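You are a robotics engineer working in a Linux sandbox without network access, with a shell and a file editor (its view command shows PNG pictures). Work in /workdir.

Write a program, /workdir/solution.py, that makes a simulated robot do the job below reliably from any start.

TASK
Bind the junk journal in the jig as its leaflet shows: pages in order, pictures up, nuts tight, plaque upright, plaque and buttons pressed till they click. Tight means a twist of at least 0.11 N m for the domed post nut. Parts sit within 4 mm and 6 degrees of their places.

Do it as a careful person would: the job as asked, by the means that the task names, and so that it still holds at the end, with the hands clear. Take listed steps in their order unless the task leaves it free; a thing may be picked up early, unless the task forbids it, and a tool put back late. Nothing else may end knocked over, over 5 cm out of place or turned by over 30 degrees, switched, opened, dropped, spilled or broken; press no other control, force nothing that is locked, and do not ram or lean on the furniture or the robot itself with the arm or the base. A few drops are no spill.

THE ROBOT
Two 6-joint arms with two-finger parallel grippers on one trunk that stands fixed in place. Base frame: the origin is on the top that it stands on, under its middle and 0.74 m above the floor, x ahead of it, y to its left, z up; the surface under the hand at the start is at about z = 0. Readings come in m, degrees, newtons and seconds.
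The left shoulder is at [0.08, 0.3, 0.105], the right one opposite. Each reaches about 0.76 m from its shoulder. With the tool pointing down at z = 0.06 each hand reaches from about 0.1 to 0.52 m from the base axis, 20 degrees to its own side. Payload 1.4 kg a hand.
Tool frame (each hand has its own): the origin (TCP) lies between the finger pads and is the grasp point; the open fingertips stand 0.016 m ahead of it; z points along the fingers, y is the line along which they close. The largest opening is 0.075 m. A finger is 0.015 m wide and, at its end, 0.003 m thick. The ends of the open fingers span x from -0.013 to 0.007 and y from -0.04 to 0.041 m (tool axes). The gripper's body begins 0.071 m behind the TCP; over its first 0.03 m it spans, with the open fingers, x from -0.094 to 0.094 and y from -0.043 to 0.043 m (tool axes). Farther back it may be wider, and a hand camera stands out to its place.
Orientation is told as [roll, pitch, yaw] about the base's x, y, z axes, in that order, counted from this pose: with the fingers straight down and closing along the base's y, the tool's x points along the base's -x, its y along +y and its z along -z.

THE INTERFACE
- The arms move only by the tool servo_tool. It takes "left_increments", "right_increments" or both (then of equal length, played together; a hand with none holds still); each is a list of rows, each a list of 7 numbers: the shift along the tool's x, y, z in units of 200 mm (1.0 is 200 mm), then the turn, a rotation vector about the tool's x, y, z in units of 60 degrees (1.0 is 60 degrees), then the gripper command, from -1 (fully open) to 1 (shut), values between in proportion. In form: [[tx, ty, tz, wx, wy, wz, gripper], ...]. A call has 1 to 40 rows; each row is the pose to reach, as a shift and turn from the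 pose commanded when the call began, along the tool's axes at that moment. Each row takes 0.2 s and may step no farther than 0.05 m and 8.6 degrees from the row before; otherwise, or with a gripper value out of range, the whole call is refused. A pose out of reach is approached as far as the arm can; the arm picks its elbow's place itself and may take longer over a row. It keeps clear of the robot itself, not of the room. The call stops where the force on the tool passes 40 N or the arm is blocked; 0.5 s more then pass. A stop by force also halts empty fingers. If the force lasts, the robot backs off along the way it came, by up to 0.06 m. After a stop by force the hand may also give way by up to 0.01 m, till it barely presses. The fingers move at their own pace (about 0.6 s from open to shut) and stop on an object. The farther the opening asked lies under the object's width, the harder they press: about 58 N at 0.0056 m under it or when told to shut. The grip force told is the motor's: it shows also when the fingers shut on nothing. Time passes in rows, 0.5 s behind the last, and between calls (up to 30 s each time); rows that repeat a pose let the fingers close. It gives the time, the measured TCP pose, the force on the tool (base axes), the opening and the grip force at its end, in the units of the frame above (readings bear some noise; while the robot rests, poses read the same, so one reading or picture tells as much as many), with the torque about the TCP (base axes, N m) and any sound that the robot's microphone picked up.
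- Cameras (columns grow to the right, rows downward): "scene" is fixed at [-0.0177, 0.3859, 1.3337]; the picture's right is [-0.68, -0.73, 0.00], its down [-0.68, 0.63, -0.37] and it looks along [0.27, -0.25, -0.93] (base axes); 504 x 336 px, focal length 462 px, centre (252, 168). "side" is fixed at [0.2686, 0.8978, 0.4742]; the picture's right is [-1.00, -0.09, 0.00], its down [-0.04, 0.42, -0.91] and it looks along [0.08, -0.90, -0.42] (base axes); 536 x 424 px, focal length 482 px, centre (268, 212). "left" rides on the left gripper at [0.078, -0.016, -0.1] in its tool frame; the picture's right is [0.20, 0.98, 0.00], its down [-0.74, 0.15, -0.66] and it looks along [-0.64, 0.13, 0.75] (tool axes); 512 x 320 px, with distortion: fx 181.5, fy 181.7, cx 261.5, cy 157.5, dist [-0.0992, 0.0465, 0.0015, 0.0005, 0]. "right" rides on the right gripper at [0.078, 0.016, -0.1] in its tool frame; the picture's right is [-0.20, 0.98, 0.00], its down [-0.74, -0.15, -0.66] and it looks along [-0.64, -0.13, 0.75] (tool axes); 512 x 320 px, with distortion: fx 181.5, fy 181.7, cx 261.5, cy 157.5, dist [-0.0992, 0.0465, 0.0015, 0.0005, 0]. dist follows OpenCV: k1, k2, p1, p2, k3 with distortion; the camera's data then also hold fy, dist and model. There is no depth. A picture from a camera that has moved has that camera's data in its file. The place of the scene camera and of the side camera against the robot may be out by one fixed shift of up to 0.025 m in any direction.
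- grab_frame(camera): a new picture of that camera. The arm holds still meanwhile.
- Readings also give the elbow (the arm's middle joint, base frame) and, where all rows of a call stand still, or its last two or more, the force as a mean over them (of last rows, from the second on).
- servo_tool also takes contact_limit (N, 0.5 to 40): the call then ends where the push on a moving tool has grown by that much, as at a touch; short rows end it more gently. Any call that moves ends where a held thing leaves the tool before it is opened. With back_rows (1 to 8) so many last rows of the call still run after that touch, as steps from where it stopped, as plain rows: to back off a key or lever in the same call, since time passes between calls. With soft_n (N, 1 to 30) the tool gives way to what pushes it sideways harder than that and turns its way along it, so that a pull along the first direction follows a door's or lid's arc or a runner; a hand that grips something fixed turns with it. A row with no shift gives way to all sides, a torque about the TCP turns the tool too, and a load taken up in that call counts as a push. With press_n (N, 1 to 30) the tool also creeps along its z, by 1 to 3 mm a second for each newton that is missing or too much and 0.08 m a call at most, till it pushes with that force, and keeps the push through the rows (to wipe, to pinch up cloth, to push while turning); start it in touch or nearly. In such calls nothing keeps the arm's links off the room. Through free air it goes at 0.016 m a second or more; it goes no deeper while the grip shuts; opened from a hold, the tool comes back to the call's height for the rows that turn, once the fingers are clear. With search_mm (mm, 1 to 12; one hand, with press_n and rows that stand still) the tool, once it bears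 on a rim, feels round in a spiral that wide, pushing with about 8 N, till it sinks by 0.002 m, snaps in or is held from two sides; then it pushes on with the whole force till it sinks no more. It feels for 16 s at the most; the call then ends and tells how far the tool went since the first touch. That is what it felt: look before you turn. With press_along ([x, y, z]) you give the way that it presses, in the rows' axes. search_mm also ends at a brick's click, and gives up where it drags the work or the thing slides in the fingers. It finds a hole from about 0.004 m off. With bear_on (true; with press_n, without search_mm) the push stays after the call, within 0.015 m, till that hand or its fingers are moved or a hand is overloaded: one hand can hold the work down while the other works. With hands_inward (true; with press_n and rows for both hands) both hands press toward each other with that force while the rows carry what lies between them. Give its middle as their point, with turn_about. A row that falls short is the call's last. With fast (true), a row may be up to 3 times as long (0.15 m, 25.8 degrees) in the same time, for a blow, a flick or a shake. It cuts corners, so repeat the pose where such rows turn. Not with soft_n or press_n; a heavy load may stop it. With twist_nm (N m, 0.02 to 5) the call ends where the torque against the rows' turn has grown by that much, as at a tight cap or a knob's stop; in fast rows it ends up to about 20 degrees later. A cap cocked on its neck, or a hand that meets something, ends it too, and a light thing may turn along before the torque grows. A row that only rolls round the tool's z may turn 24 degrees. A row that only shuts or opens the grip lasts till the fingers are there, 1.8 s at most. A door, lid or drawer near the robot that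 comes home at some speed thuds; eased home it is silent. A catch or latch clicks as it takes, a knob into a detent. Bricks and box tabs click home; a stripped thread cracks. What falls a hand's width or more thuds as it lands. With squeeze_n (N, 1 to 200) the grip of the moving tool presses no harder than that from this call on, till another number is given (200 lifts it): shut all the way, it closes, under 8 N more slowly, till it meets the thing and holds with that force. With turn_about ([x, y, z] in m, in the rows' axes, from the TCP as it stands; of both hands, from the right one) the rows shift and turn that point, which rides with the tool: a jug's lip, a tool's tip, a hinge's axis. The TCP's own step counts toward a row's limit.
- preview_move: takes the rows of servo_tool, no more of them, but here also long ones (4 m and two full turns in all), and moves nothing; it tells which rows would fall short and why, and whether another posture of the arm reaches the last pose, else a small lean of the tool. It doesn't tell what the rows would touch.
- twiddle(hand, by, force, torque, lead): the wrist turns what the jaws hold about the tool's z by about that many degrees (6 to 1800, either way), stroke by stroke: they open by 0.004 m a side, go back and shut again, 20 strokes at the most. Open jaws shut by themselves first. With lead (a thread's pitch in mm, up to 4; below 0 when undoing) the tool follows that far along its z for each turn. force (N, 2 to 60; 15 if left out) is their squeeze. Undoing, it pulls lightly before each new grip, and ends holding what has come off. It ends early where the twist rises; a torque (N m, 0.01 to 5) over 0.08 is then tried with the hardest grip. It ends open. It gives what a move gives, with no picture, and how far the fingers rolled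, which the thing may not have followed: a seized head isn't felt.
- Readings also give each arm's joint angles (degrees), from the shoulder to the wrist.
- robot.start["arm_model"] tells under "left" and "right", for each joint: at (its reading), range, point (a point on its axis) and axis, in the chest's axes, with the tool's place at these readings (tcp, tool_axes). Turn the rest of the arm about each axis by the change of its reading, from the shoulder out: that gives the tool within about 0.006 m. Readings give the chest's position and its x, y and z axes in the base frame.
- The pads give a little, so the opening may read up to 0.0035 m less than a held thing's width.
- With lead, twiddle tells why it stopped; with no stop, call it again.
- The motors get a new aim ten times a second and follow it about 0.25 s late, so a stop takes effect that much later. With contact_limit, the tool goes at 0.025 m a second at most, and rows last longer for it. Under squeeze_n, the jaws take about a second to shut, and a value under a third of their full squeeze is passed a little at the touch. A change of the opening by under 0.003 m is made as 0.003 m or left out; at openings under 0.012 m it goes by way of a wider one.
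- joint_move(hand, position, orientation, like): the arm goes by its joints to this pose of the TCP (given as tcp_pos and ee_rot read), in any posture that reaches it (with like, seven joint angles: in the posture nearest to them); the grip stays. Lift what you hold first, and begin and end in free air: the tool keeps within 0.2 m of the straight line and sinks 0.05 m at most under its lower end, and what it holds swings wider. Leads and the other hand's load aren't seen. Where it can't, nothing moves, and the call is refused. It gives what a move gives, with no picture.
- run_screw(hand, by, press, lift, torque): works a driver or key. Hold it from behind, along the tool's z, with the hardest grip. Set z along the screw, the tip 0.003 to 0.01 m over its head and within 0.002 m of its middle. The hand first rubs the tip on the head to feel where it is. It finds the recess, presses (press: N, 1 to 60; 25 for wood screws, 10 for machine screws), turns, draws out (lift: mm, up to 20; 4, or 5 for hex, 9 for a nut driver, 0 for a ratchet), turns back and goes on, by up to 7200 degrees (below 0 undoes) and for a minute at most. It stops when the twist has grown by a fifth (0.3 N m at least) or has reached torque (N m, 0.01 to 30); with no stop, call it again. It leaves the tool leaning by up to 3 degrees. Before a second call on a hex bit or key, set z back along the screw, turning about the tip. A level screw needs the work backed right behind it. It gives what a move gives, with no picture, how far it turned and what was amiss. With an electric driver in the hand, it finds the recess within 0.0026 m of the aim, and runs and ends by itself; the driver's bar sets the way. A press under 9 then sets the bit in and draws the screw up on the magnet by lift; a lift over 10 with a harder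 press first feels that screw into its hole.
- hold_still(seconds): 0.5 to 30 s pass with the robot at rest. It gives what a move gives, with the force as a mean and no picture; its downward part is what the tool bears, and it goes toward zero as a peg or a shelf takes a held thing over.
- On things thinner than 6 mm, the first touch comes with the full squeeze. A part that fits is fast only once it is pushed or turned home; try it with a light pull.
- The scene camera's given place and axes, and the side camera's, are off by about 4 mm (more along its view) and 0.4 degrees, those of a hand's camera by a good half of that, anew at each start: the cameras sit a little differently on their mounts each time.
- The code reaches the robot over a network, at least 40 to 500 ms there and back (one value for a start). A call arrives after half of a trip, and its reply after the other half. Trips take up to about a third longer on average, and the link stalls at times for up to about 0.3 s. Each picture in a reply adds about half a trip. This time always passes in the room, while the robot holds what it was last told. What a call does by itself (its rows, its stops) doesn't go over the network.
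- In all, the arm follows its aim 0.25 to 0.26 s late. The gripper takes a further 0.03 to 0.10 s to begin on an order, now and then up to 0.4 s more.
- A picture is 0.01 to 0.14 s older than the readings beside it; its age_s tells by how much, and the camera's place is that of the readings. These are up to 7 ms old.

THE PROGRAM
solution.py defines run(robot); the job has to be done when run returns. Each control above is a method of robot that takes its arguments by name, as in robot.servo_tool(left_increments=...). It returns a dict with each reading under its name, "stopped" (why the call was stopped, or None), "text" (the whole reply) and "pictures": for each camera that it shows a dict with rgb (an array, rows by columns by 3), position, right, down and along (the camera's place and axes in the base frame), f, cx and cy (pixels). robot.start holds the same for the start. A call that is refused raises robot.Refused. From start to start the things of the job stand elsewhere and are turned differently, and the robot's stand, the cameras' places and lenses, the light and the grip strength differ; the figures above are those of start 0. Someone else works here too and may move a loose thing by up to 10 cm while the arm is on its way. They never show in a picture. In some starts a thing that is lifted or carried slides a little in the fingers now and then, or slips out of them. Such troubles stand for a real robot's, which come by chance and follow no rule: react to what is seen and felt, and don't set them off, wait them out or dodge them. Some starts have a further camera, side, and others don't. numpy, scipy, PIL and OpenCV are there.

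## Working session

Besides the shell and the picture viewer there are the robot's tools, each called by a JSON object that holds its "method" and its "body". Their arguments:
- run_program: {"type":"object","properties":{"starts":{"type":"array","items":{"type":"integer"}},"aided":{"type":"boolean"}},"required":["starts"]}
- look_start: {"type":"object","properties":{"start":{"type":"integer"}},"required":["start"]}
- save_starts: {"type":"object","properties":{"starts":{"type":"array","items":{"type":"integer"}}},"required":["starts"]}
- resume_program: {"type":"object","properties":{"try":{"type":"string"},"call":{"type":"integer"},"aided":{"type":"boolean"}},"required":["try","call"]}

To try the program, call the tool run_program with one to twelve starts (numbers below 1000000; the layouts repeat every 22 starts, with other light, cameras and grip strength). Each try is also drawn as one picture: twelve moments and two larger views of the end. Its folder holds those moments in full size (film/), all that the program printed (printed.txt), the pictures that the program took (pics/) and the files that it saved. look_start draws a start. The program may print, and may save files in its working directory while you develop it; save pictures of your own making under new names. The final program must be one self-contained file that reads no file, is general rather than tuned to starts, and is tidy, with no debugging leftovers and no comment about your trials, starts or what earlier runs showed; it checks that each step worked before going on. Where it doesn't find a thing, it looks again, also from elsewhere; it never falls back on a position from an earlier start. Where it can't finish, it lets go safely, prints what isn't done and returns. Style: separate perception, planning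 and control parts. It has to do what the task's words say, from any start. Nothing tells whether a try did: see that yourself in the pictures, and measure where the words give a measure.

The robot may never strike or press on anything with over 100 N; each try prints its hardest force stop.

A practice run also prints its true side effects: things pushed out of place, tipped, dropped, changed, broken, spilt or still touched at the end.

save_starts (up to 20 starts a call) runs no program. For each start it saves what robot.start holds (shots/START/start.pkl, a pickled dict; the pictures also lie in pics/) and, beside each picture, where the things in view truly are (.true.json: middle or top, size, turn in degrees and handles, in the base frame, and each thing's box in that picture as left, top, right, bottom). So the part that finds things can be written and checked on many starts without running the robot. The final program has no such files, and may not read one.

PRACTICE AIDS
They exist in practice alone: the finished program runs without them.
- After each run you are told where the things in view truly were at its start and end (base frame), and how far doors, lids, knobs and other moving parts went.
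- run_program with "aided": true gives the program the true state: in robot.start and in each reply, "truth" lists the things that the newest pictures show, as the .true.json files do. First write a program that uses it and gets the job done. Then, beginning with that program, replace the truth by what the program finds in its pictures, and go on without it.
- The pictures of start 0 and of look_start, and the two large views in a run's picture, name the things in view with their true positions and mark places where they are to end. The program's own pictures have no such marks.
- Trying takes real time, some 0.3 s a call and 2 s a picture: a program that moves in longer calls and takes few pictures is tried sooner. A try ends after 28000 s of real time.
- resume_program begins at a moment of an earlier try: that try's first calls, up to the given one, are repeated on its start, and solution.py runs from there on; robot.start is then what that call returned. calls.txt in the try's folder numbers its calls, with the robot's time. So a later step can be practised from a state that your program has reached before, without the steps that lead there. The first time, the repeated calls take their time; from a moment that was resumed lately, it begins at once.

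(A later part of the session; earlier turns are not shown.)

View /workdir/v/a.png

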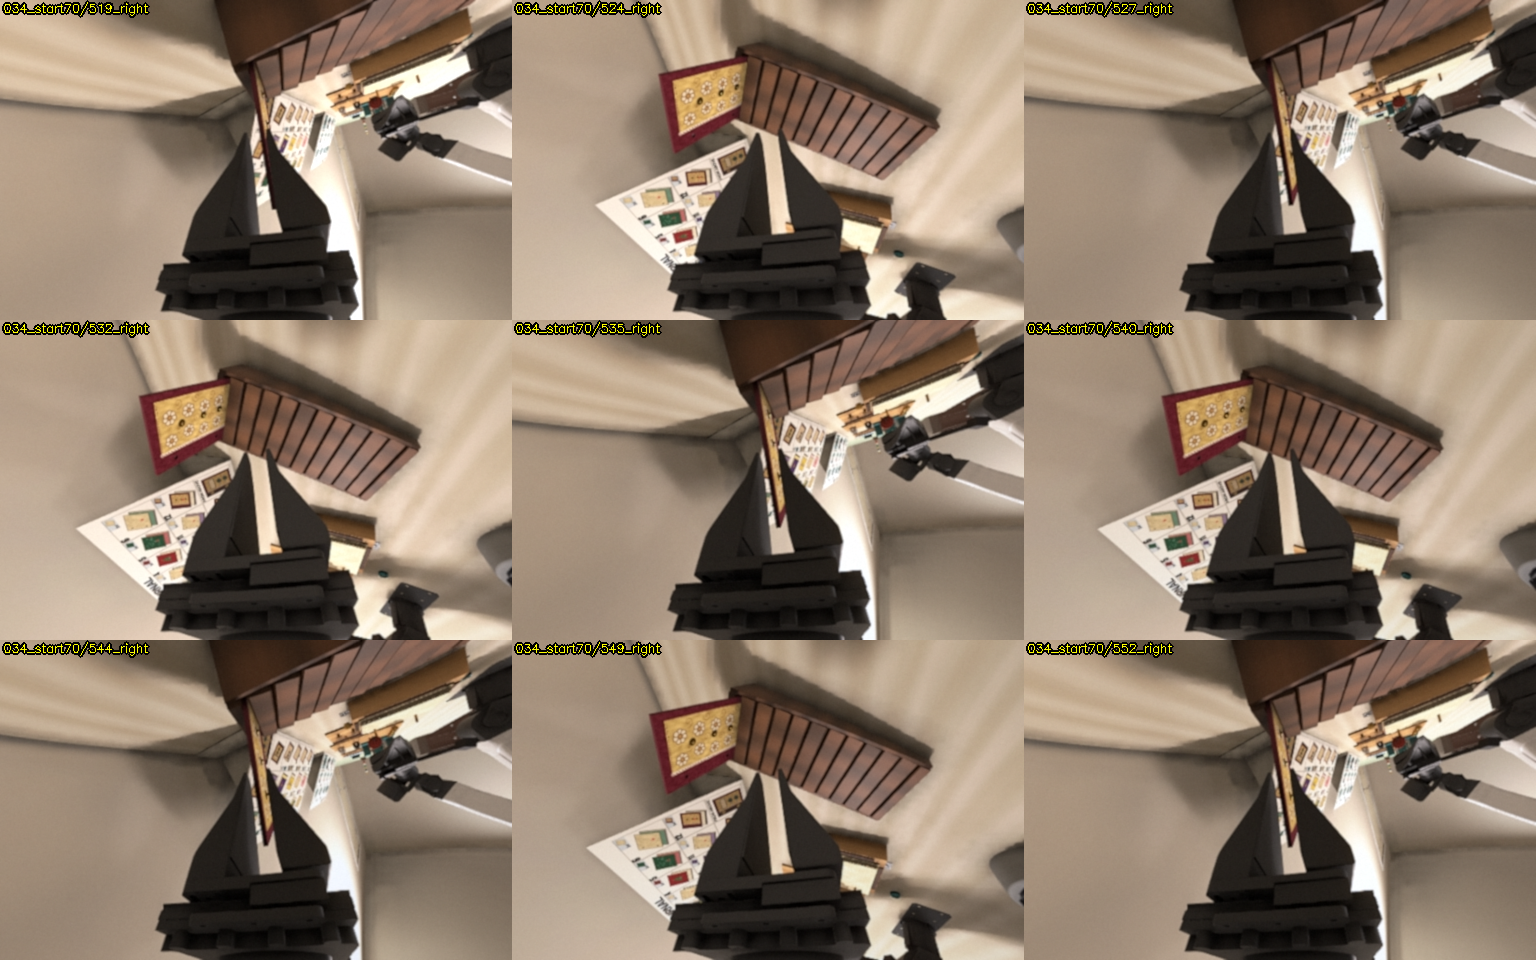

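```bash
cd /workdir; wc -l src/*.py
```

```text
   297 src/a_geometry.py
   415 src/b_vision.py
   148 src/c_things.py
   344 src/c_things_small.py
   174 src/d_planning.py
   322 src/e_plans.py
   345 src/e_plans_small.py
   247 src/f_control.py
   110 src/g_task.py
   258 src/h_sheets.py
   342 src/i_parts.py
    23 src/z_run.py
  3025 total
```

```bash
cd /workdir; cat src/d_planning.py
```

```text
# =============================================================================
# Planning: collision model and paths
# =============================================================================

FINGER_BALLS = np.array([
    [0.000, 0.000, 0.011, 0.005], [-0.007, 0.000, 0.010, 0.005], [0.001, 0.000, -0.003, 0.006],
    [-0.014, 0.000, -0.004, 0.006], [0.000, 0.001, -0.017, 0.007], [-0.023, 0.001, -0.015, 0.007],
    [-0.002, 0.004, -0.032, 0.009], [-0.020, 0.004, -0.032, 0.009], [-0.038, 0.003, -0.029, 0.009],
    [-0.058, 0.006, -0.043, 0.011], [-0.006, 0.011, -0.051, 0.014], [-0.032, 0.011, -0.051, 0.014],
    [-0.083, 0.008, -0.051, 0.013]])
TIP_BALLS = np.array([[x, radius, z, radius] for z, radius, back in ((0.0145, 0.0015, -0.0065), (0.008, 0.002, -0.0125),
                                                                     (0.0, 0.0022, -0.019), (-0.009, 0.0025, -0.028))
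                      for x in np.linspace(back, 0.007 - radius, 4)])
BODY_BALLS = np.array(
    [[x, y, -0.083, 0.019] for x in (-0.075, -0.04, -0.005) for y in (-0.024, 0.024)]
    + [[-0.044, 0, -0.11, 0.032], [-0.044, 0, -0.14, 0.031], [-0.044, 0, -0.17, 0.033], [-0.083, 0, -0.105, 0.018],
       [0.0, 0, -0.122, 0.011], [0.027, 0, -0.12, 0.011], [0.054, 0, -0.117, 0.012]])
WRIST_BALLS = np.array([[0, 0, 0, 0.04], [0.037, 0, 0.02, 0.035], [WRIST_LINK, 0, 0.068, 0.042]])
FOREARM_BALLS = np.array([[x, 0, 0.06, 0.034] for x in np.linspace(0, 0.21, 6)] + [[0, 0, 0.02, 0.05]])
UPPER_ARM_BALLS = np.array([[0, 0, z, 0.038] for z in np.linspace(0, 0.22, 6)])
NO_BALLS = np.zeros((0, 4))
FOOT_PLATE = (0.016, 0.088, 0.047)


def hand_balls(hand, opening):
    """Balls (x, y, z, radius) that cover a hand, in its tool frame; the fingers come first."""
    finger = FINGER_BALLS + [0, opening / 2, 0, 0]
    camera = [[0.086, 0.016 * MIRROR[hand], -0.11, 0.019]]
    return np.vstack([finger, finger * [1, -1, 1, 1], BODY_BALLS, camera])


def fine_hand_balls(hand, *openings):
    """The same with the fingertips as slender as they are, at each of the openings."""
    fingers = np.vstack([TIP_BALLS + [0, opening / 2, 0, 0] for opening in openings])
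    rest = hand_balls(hand, max(openings))
    return np.vstack([fingers, fingers * [1, -1, 1, 1], rest[rest[:, 2] < -0.01]])


def placed(T, balls):
    """Balls carried by the pose or poses T."""
    centres = balls[:, :3] @ np.swapaxes(T[..., :3, :3], -1, -2) + T[..., None, :3, 3]
    return np.concatenate([centres, np.broadcast_to(balls[:, 3:], centres.shape[:-1] + (1,))], -1)


def ball_gap(a, b):
    """Least gap between two sets of balls, per leading index."""
    square = (a[..., :3] ** 2).sum(-1)[..., :, None] + (b[..., :3] ** 2).sum(-1)[..., None, :] \
        - 2 * a[..., :3] @ np.swapaxes(b[..., :3], -1, -2)
    return (np.sqrt(np.maximum(square, 0)) - a[..., :, None, 3] - b[..., None, :, 3]).min((-1, -2))


class Box:
    """An obstacle: pose of its middle and its half sizes."""

    def __init__(self, T, half):
        self.T, self.half = T, np.asarray(half, float)

    def gap(self, balls):
        d = np.abs((balls[..., :3] - self.T[:3, 3]) @ self.T[:3, :3]) - self.half
        outside = np.sqrt((np.maximum(d, 0) ** 2).sum(-1))
        return (outside + np.minimum(d.max(-1), 0) - balls[..., 3]).min(-1)


def arm_balls(model, q, carried):
    """Balls of the hand (with its load) and wrist, of the forearm, and of the upper arm with the foot."""
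    upper, fore, wrist, tool = model.links(q)
    foot = placed(model.foot, np.array([[*arm_base(model.hand)[:2], z, 0.04] for z in (0.02, 0.06)]))
    inner = placed(upper, UPPER_ARM_BALLS)
    inner = np.concatenate([inner, np.broadcast_to(foot, inner.shape[:-2] + foot.shape)], -2)
    return np.concatenate([placed(tool, carried), placed(wrist, WRIST_BALLS)], -2), placed(fore, FOREARM_BALLS), inner


class Space:
    """The room in which one arm moves: boxes, the other arm, and the arm itself."""

    def __init__(self, model, carried, boxes, other_balls=None, own_gap=0.016):
        self.model, self.carried, self.boxes, self.other_balls, self.own_gap = model, carried, boxes, other_balls, own_gap
        self.plate = Box(model.foot @ pose(arm_base(model.hand) * [1, 1, 0] + 0.003 * X), FOOT_PLATE)

    def gaps(self, q):
        """Clearance (m) to each obstacle for postures q (n, 6), as an array (n, obstacles)."""
        outer, fore, inner = arm_balls(self.model, np.nan_to_num(q), self.carried)
        moving = np.concatenate([outer, fore, inner[..., 2:len(UPPER_ARM_BALLS), :]], -2)
        gaps = [box.gap(moving) for box in self.boxes]
        gaps.append(np.minimum(ball_gap(outer, inner), self.plate.gap(outer) - 0.016) - self.own_gap)
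        gaps.append(ball_gap(outer[..., :len(self.carried), :], fore[..., :-3, :]))
        if self.other_balls is not None:
            gaps.append(ball_gap(moving, self.other_balls))
        return np.stack(gaps, -1)

    def clearance(self, q):
        return np.where(joint_room(q) > 0, self.gaps(q).min(-1), -1.0)

    def route(self, start, goal, margin=0.025):
        """Postures that lead from start to goal; the margin shrinks only as far as the two ends demand."""
        ends = np.array([start, goal])
        end_gaps, end_tools = self.gaps(ends) - 0.002, self.model.tool(ends)

        def free(q):
            tools = self.model.tool(q)
            need = np.full((len(q), end_gaps.shape[1]), margin)
            for gap, tool in zip(end_gaps, end_tools):
                away = np.linalg.norm(tools[:, :3, 3] - tool[:3, 3], axis=1)
                need = np.minimum(need, gap + 0.2 * np.maximum(away - 0.02, 0)[:, None])
            return (self.gaps(q) >= need).all(1) & (joint_room(q) > min(2, joint_room(ends).min() - 1))

        def leg(a, b):
            steps = int(np.abs((b - a) * [1, 1, 1, 0.7, 0.6, 0.4]).max() / 1.5) + 2
            return a + (b - a) * np.linspace(0, 1, steps)[1:, None]

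        def open_between(a, b):
            q = leg(a, b)
            return free(q[len(q) // 2::6]).all() and free(q).all()

        way = [start, goal] if open_between(start, goal) else self.grow_trees(start, goal, leg, free)
        short, i = [way[0]], 0
        while i < len(way) - 1:
            i = next(j for j in range(len(way) - 1, i, -1) if j == i + 1 or open_between(way[i], way[j]))
            short.append(way[i])
        return short

    def paced(self, way):
        """One posture for each row along the way; the rows are short where things are near."""
        q = np.vstack([way[0]] + [np.linspace(a, b, int(np.abs(b - a).max()) + 2)[1:] for a, b in zip(way, way[1:])])
        tools = self.model.tool(q)
        steps = inverse(tools[:-1]) @ tools[1:]
        shift, angle = np.linalg.norm(steps[:, :3, 3], axis=1), np.linalg.norm(rotation_vector(steps[:, :3, :3]), axis=1)
        longest = np.clip(0.6 * ndimage.minimum_filter1d(self.gaps(q[1:]).min(1), 7), 0.009, 0.045)
        cost = np.max([(shift + 0.08 * angle) / longest, shift / 0.035, np.degrees(angle) / 6,
                       np.abs(np.diff(q, axis=0)).max(1) / 9], axis=0)
        total = np.r_[0, np.cumsum(cost + 1e-9)]
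        marks = np.r_[np.linspace(0, total[-1], int(total[-1]) + 2)[1:-1], total[-1] - min(0.2, total[-1] / 4), total[-1]]
        return np.stack([np.interp(marks, total, column) for column in q.T], 1)

    def grow_trees(self, start, goal, leg, free):
        """Two random trees, grown from both ends till they meet."""
        rng = np.random.default_rng(0)
        trees = [([start], [-1]), ([goal], [-1])]
        low, high = JOINT_RANGE[:, 0] + [60, 30, 25, 5, 8, 4], JOINT_RANGE[:, 1] - [80, 40, 15, 3, 8, 4]

        def extend(tree, target):
            nodes, parents = tree
            near = int(np.argmin(np.linalg.norm((np.array(nodes) - target) * [1, 1, 1, 0.6, 0.5, 0.3], axis=1)))
            q = leg(nodes[near], target)
            good = free(q)
            count = len(q) if good.all() else int(np.argmin(good)) - 1
            if count > 0:
                nodes.append(q[count - 1])
                parents.append(near)
            return count > 0, count == len(q)

        def branch(tree):
            nodes, parents = tree
            way, i = [], len(nodes) - 1
            while i >= 0:
                way.append(nodes[i])
                i = parents[i]
            return way

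        for n in range(1200):
            a, b = trees[n % 2], trees[1 - n % 2]
            centre = a[0][rng.integers(len(a[0]))] if n % 3 else start + (goal - start) * rng.random()
            spread = min(8 + n / 2, 40) * np.array([0.7, 1, 1, 1, 1, 0.8])
            if extend(a, np.clip(centre + rng.normal(size=6) * spread, low, high))[0] and extend(b, a[0][-1])[1]:
                return branch(trees[0])[::-1] + branch(trees[1])[1:]
        raise Trouble(f"no free way for the {self.model.hand} arm")


def straight_way(model, start, T, step):
    """Postures that take the tool straight from where it is at `start` to T."""
    origin = model.tool(start)
    d = difference(origin, T)
    count = int(max(norm(d[:3]) / step, norm(d[3:]) / min(8 * step, 0.1))) + 1
    return model.joints(np.array([origin @ nudge(d * n / count) for n in range(1, count + 1)]))
```

```bash
cd /workdir; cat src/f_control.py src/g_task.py
```

```text
# =============================================================================
# Control
# =============================================================================

FRICTION_LEAD = np.array([0.2, 0.33, 0.45, 0.4, 0.42, 0.4])
PARKED = np.array([0.0, -20.0, 100.0, 65.0, 90.0, 0.0])
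RAISED = np.array([0.0, -35.0, 85.0, 80.0, 90.0, 0.0])
RESTS = np.array([[swing, *bend, 90.0, 0.0] for swing in range(-60, 61, 15)
                  for bend in (PARKED[1:4], (-45, 115, 75), RAISED[1:4], (-60, 130, 50))])
MOST_ROWS = 40


def persist(step, recover=lambda: None, times=4, troubles=(Trouble, ValueError)):
    """Does a step; after a trouble it recovers and does the step anew, up to that many times in all."""
    for _ in range(times - 1):
        try:
            return step()
        except troubles as trouble:
            print("again, because", trouble)
            note("AGAIN", trouble, "" if isinstance(trouble, Trouble) else __import__("traceback").format_exc())  #DBG
            recover()
    return step()


class Lag:
    """Running estimate of how far (degrees) each joint stays behind its command, by sag and by friction."""

    def __init__(self):
        self.x, self.doubt = np.r_[np.zeros(6), FRICTION_LEAD], np.diag(np.repeat([0.15, 0.1], 6) ** 2)

    def at(self, heading):
        return self.x[:6] + self.x[6:] * heading

    def learn(self, error, heading, J, travelled):
        """One step of a Kalman filter; J is the arm's Jacobian, through which the scatter of its aim comes."""
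        self.doubt += np.diag(np.repeat([0.08, 0.03], 6) ** 2) * min(travelled + 0.03, 1)
        scatter = np.linalg.solve(J, np.diag(np.repeat([0.0005, 0.002], 3)))
        H = np.c_[np.eye(6), np.diag(heading)]
        spread = H @ self.doubt @ H.T + scatter @ scatter.T + np.diag((0.08 + 0.4 * (1 - np.abs(heading))) ** 2)
        gain = self.doubt @ H.T @ np.linalg.inv(spread)
        self.x += gain @ np.clip(error, -2, 2)
        self.doubt -= gain @ H @ self.doubt


class Arm:
    """One arm. Its commands lead the wanted readings by what friction and sag hold back."""

    def __init__(self, rig, hand):
        self.rig, self.hand, self.width, self.load = rig, hand, MAX_OPENING, NO_BALLS
        self.read(rig.robot.start)
        self.model = ArmModel(hand, inverse(forward(hand, self.q)) @ told_pose(rig.robot.start["pictures"][hand]))
        self.lag, self.empty_force = Lag(), 0.0
        self.lose_command()

    def read(self, reply):
        self.reply, self.q, self.opening = reply, joints_read(self.hand, reply), reply[self.hand + "_opening"]

    @property
    def tool(self):
        return self.model.tool(self.q)

    @property
    def carried(self):
        return np.vstack([hand_balls(self.hand, self.opening), self.load])

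    def balls(self, with_load=True):
        return np.vstack(arm_balls(self.model, self.q, self.carried if with_load else hand_balls(self.hand, self.opening)))

    @property
    def holding(self):
        """Shut on even a thin card, the fingers press harder than when they are shut on nothing."""
        force = self.reply[self.hand + "_gripper_force"]
        return force > (4 if self.opening > 0.002 else self.empty_force + 7)

    def check_load(self):
        if len(self.load) and not self.holding:
            raise Trouble(f"the {self.hand} hand has lost what it held")

    def feel_empty(self):
        self.grip(0.0)
        self.grip(0.0)
        self.empty_force = self.reply[self.hand + "_gripper_force"]

    def lose_command(self):
        """After a stop the commanded pose is known only roughly."""
        self.goal, self.heading, self.command, self.in_step = self.q, np.zeros(6), forward(self.hand, self.q), False

    def get_in_step(self):
        """Makes the pose as it reads the commanded one; for free air only."""
        if not self.in_step:
            self.lose_command()
            self.rig.call("joint_move", hand=self.hand, position=list(self.reply[self.hand + "_tcp_pos"]),
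                          orientation=list(self.reply[self.hand + "_ee_rot"]))
            self.in_step = True

    def aim(self, q):
        self.heading = np.clip(self.heading + (q - self.goal) / 0.15, -1, 1)
        self.goal = q
        return forward(self.hand, q + self.lag.at(self.heading))

    def send(self, aims, **options):
        """Plays commanded poses and returns why the call stopped, if it did."""
        steps = [difference(self.command, T) for T in aims]
        rows = [[*(d[:3] / 0.2).tolist(), *(np.degrees(d[3:]) / 60).tolist(), 1 - 2 * self.width / MAX_OPENING] for d in steps]
        self.command = aims[-1]
        reply = self.rig.call("servo_tool", **{self.hand + "_increments": rows}, **options)
        stopped = reply["stopped"] or ("out of reach" if "out of reach" in reply["text"] else None)
        if stopped:
            self.lose_command()
        return stopped

    def follow(self, postures, free=True, **options):
        """Goes through the postures, one a row, and learns from the error that is left in free air."""
        before, aims = self.q, [self.command]
        for q in postures:
            origin = aims[-1]
            d = difference(origin, self.aim(q))
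            count = int(max(norm(d[:3]) / 0.048, np.degrees(norm(d[3:])) / 8.3)) + 1
            aims += [origin @ nudge(d * n / count) for n in range(1, count + 1)]
        for n in range(1, len(aims), MOST_ROWS):
            stopped = self.send(aims[n:n + MOST_ROWS], **options)
            if stopped:
                raise Stop(f"the {self.hand} arm was stopped: {stopped}")
        note("move", self.hand[0], len(postures), "q", self.q.round(0), "err", (self.goal - self.q).round(2), "hd", self.heading.round(1), "mm", (1e3 * (self.model.tool(self.goal) - self.tool)[:3, 3]).round(1), self.lag.x.round(2))  #DBG
        if free and self.in_step and norm(self.shortfall) < 0.012:
            self.lag.learn(self.goal - self.q, self.heading, jacobian(self.hand, self.q), effort(before, self.q))

    @property
    def shortfall(self):
        """The way from where the tool is to where it was sent."""
        return (self.model.tool(self.goal) - self.tool)[:3, 3]

    def glide(self, *poses, step=0.008, free=True):
        """Moves the tool along straight lines through the poses."""
        postures = self.goal[None]
        for T in poses:
            postures = np.vstack([postures, straight_way(self.model, postures[-1], T, step)])
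            if joint_room(postures[1:]).min() < min(0, joint_room(self.goal) - 0.5):
                raise Trouble(f"the {self.hand} arm can't go straight there")
        self.follow(postures[1:], free)

    def withdraw(self, distance, space=None):
        """Draws the hand back along its fingers as far as the joints allow, and the space if one is given."""
        postures = straight_way(self.model, self.goal, backed(self.tool, distance), 0.007)
        able = joint_room(postures) > 0
        if space:
            able &= space.clearance(postures) > min(space.clearance(self.q[None])[0] - 0.003, 0.008)
        if able[0]:
            self.follow(postures[np.minimum.accumulate(able)], free=space is None)

    def rise(self, swing):
        """Lifts the hand high above all that may stand on the table, and then swings the arm to that angle."""
        self.get_in_step()
        lifted = np.r_[self.q[0], max(self.q[1] - 25, RAISED[1]), self.q[2:]]
        way = [self.q, lifted, np.r_[self.q[0], RAISED[1:]], np.r_[swing, RAISED[1:]]]
        self.follow(Space(self.model, self.carried, []).paced(way))

    def grip(self, width):
        self.width = float(width)
        self.send([self.command] * 2)

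    def push(self, rest, point, force):
        """From the posture `rest`, bears straight down on a point with about that force."""
        with suppress(Stop):
            self.follow(np.linspace(self.goal, pressing(self.hand, rest, point, force), 4)[1:], free=False)

    def twist(self, postures, torque):
        """Turns what is held through the postures; tells whether it bore that torque before their end."""
        try:
            self.follow(postures, free=False, twist_nm=torque)
        except Stop as stop:
            return "torque" in str(stop)
        return False

    def look(self, fine=False):
        """A picture from the hand; `fine` counts only the slender ends of the fingers as hiding things."""
        picture = self.rig.picture(self.hand)
        self.q = joints_for(self.hand, told_pose(picture) @ inverse(self.model.told_mount))
        balls = self.rig.balls()
        if fine:
            balls = np.vstack([self.rig.arms[other(self.hand)].balls(), placed(self.tool, fine_hand_balls(self.hand, self.opening))])
        return View(picture, self.tool @ self.model.mount, balls)


class Rig:
    """The robot with both of its arms."""

    def __init__(self, robot):
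        self.robot, self.sounds = robot, []
        self.arms = {hand: Arm(self, hand) for hand in HANDS}
        self.models = {hand: arm.model for hand, arm in self.arms.items()}

    def call(self, name, **arguments):
        try:
            reply = getattr(self.robot, name)(**arguments)
        except self.robot.Refused as refusal:
            for arm in self.arms.values():
                arm.lose_command()
            raise Trouble(f"{name} was refused: {refusal}") from refusal
        for arm in self.arms.values():
            arm.read(reply)
        self.sounds += [line for line in reply["text"].splitlines() if line.startswith("heard")]
        return reply

    def heard(self, *sounds):
        return any(sound in line for line in self.sounds for sound in sounds)

    def picture(self, camera):
        return self.robot.grab_frame(camera=camera)["pictures"][camera]

    def balls(self):
        return np.vstack([arm.balls(with_load=False) for arm in self.arms.values()])

    def scene(self, picture=None):
        picture = picture or self.picture("scene")
        return View(picture, told_pose(picture), self.balls())

    def space(self, arm, boxes):
        return Space(arm.model, arm.carried, boxes, self.arms[other(arm.hand)].balls())

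    def travel(self, arm, q, boxes, make_way=True):
        """Takes an arm to a posture round all obstacles; if allowed, the other arm goes out of the way."""
        def go():
            arm.get_in_step()
            if make_way:
                self.make_way(arm, q[None], boxes)
            try:
                way = self.space(arm, boxes).route(arm.goal, q)
            except Trouble:
                if not make_way:
                    raise
                self.make_way(arm, np.linspace(arm.goal, q, 6), boxes, 0.12)
                way = self.space(arm, boxes).route(arm.goal, q)
            arm.follow(self.space(arm, boxes).paced(way))

        if not joint_room(q) > 0:
            raise Trouble(f"the place is out of the {arm.hand} arm's reach")
        persist(go, arm.check_load, 3, Stop)

    def make_way(self, arm, postures, boxes, gap=0.055):
        """Puts the other arm to rest elsewhere if it is nearer than `gap` to this arm in one of the postures."""
        idle = self.arms[other(arm.hand)]
        swept = np.concatenate(arm_balls(arm.model, postures, arm.carried), -2).reshape(-1, 4)
        if ball_gap(idle.balls(), swept) < gap:
            room = np.minimum(Space(idle.model, idle.carried, [], swept).gaps(RESTS)[:, -1], gap + 0.05)
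            clearance = np.minimum(self.space(idle, boxes).clearance(RESTS), 0.04)
            self.travel(idle, RESTS[np.argmax(room + 5 * clearance - 0.02 * effort(RESTS, PARKED))], boxes, False)
# =============================================================================
# The job: getting to know the bench
# =============================================================================


class Workplace:
    """The robot at the bench: finds the jig and the rack, and learns from the jig how the arms truly stand."""

    def __init__(self, robot):
        self.rig = Rig(robot)
        self.arms, self.bench = self.rig.arms, None

    def travel(self, arm, q, make_way=True, **boxes):
        self.rig.travel(arm, q, obstacles(self.bench, **boxes), make_way)

    def make_way(self, arm, poses):
        self.rig.make_way(arm, arm.model.joints(np.array(poses)), obstacles(self.bench))

    def back_off(self, arm):
        """Draws a hand back from whatever it is at, as far as there is room."""
        with suppress(Stop):
            arm.withdraw(STAND_OFF, self.rig.space(arm, obstacles(self.bench, open_rack=True)))
        arm.get_in_step()

    def look_from(self, arm, sights, near=None, shun=()):
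        """A picture with one of the sights, from near the posture `near` and unlike those in `shun`."""
        tried = list(shun)

        def look():
            space = self.rig.space(arm, obstacles(self.bench))
            tried.append(best_viewpoint(space, arm.q if near is None else near, sights, tried, len(tried)))
            self.travel(arm, tried[-1], make_way=False)
            return arm.look()

        return persist(look, times=3)

    def survey(self):
        self.bench = self.overlook()
        for arm in self.arms.values():
            self.travel(arm, PARKED, make_way=False)
            arm.feel_empty()
        for arm in self.arms.values():
            persist(lambda: self.calibrate(arm), times=2)
            self.travel(arm, PARKED)
        self.find_rack()

    def overlook(self):
        """Finds the jig and the rack from above; the arms go up and aside if they may be hiding them."""
        bench = find_bench(self.rig.scene(self.rig.robot.start["pictures"]["scene"]))
        for swings in ((-50, 0), (20, 0), (-70, 30)):
            if bench is None:
                for arm, swing in zip(self.arms.values(), swings):
                    arm.rise(swing)
                bench = find_bench(self.rig.scene())
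        if bench is None:
            raise Trouble("the jig and the rack were not found")
        return bench

    def find_rack(self):
        """Looks down on the rack, and searches round its last place if it isn't there."""
        bench, visited = self.bench, []
        points = apply(bench.rack, [0.1 * Z, *itertools.product((-0.13, 0.13), (-0.05, 0.05), (0.04, 0.16))])
        for n in range(4):
            arm = self.arms["left" if n == 2 else "right"]
            sights = [Sight(points, side * bench.rack[:3, 1] + 1.5 * Z, 25, (0.22 + 0.02 * n, 0.33)) for side in (-1, 1)]
            view = self.look_from(arm, sights, shun=visited)
            visited.append(arm.q)
            fit, leans = search_rack(view, bench)
            show(fit, "findrack", leans)  #DBG
            if fit.match > GOOD_MATCH:
                bench.rack, bench.leans = level(fit.T), leans
                return
        raise Trouble("the rack was not found")

    def calibrate(self, arm):
        visited = []
        for n, bearing in enumerate((0, 180, 240, 300, 0, 60, 120)):
            towards = Z + min(n, 0.7) * turn(Z, bearing) @ X
            sight = Sight(jig_points(self.bench), towards, 35, (0.24, 0.3) if n < 2 else (0.16, 0.25))
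            view = self.look_from(arm, [sight], shun=visited)
            visited.append(arm.q)
            known = len(arm.model.sightings)
            fit = locate_jig(view, self.bench, *((0.015, 3) if known == 0 else (0.006, 2) if known < 4 else (0.003, 1)))
            show(fit, "cal", arm.hand)  #DBG
            if fit.match > GOOD_MATCH:
                if not any(model.sightings for model in self.rig.models.values()):
                    shift = (fit.T - self.bench.jig)[:3, 3] * [1, 1, 0]
                    self.bench.jig, self.bench.rack = shifted(self.bench.jig, shift), shifted(self.bench.rack, shift)
                self.learn(arm, view, fit)
        if len(arm.model.sightings) < 5:
            raise Trouble(f"the {arm.hand} hand's camera doesn't see the jig well")

    def learn(self, arm, view, fit):
        """Corrects the view and the arm's model by a fit of the jig."""
        view.T = self.bench.jig @ inverse(fit.T) @ view.T
        arm.model.learn(arm.q, view.T, self.bench.jig)
        note("learnt", arm.hand, "left over", np.round(apart(view.T, arm.tool @ arm.model.mount), 4), "zero", arm.model.zero.round(1), "seat", (arm.model.mount - arm.model.told_mount)[:3, 3].round(4))  #DBG

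    def clear(self):
        """Puts down whatever a hand still holds, and takes both hands away from the work."""
        for arm in sorted(self.arms.values(), key=lambda arm: len(arm.load)):
            try:
                if len(arm.load):
                    self.travel(arm, plan_put_away(Space(arm.model, arm.carried, obstacles(self.bench)), self.bench, arm.load))
                    arm.grip(arm.opening + 0.02)
                    arm.load = NO_BALLS
                    self.back_off(arm)
                self.travel(arm, PARKED)
            except Trouble as trouble:
                print(f"the {arm.hand} arm stays where it is:", trouble)
```

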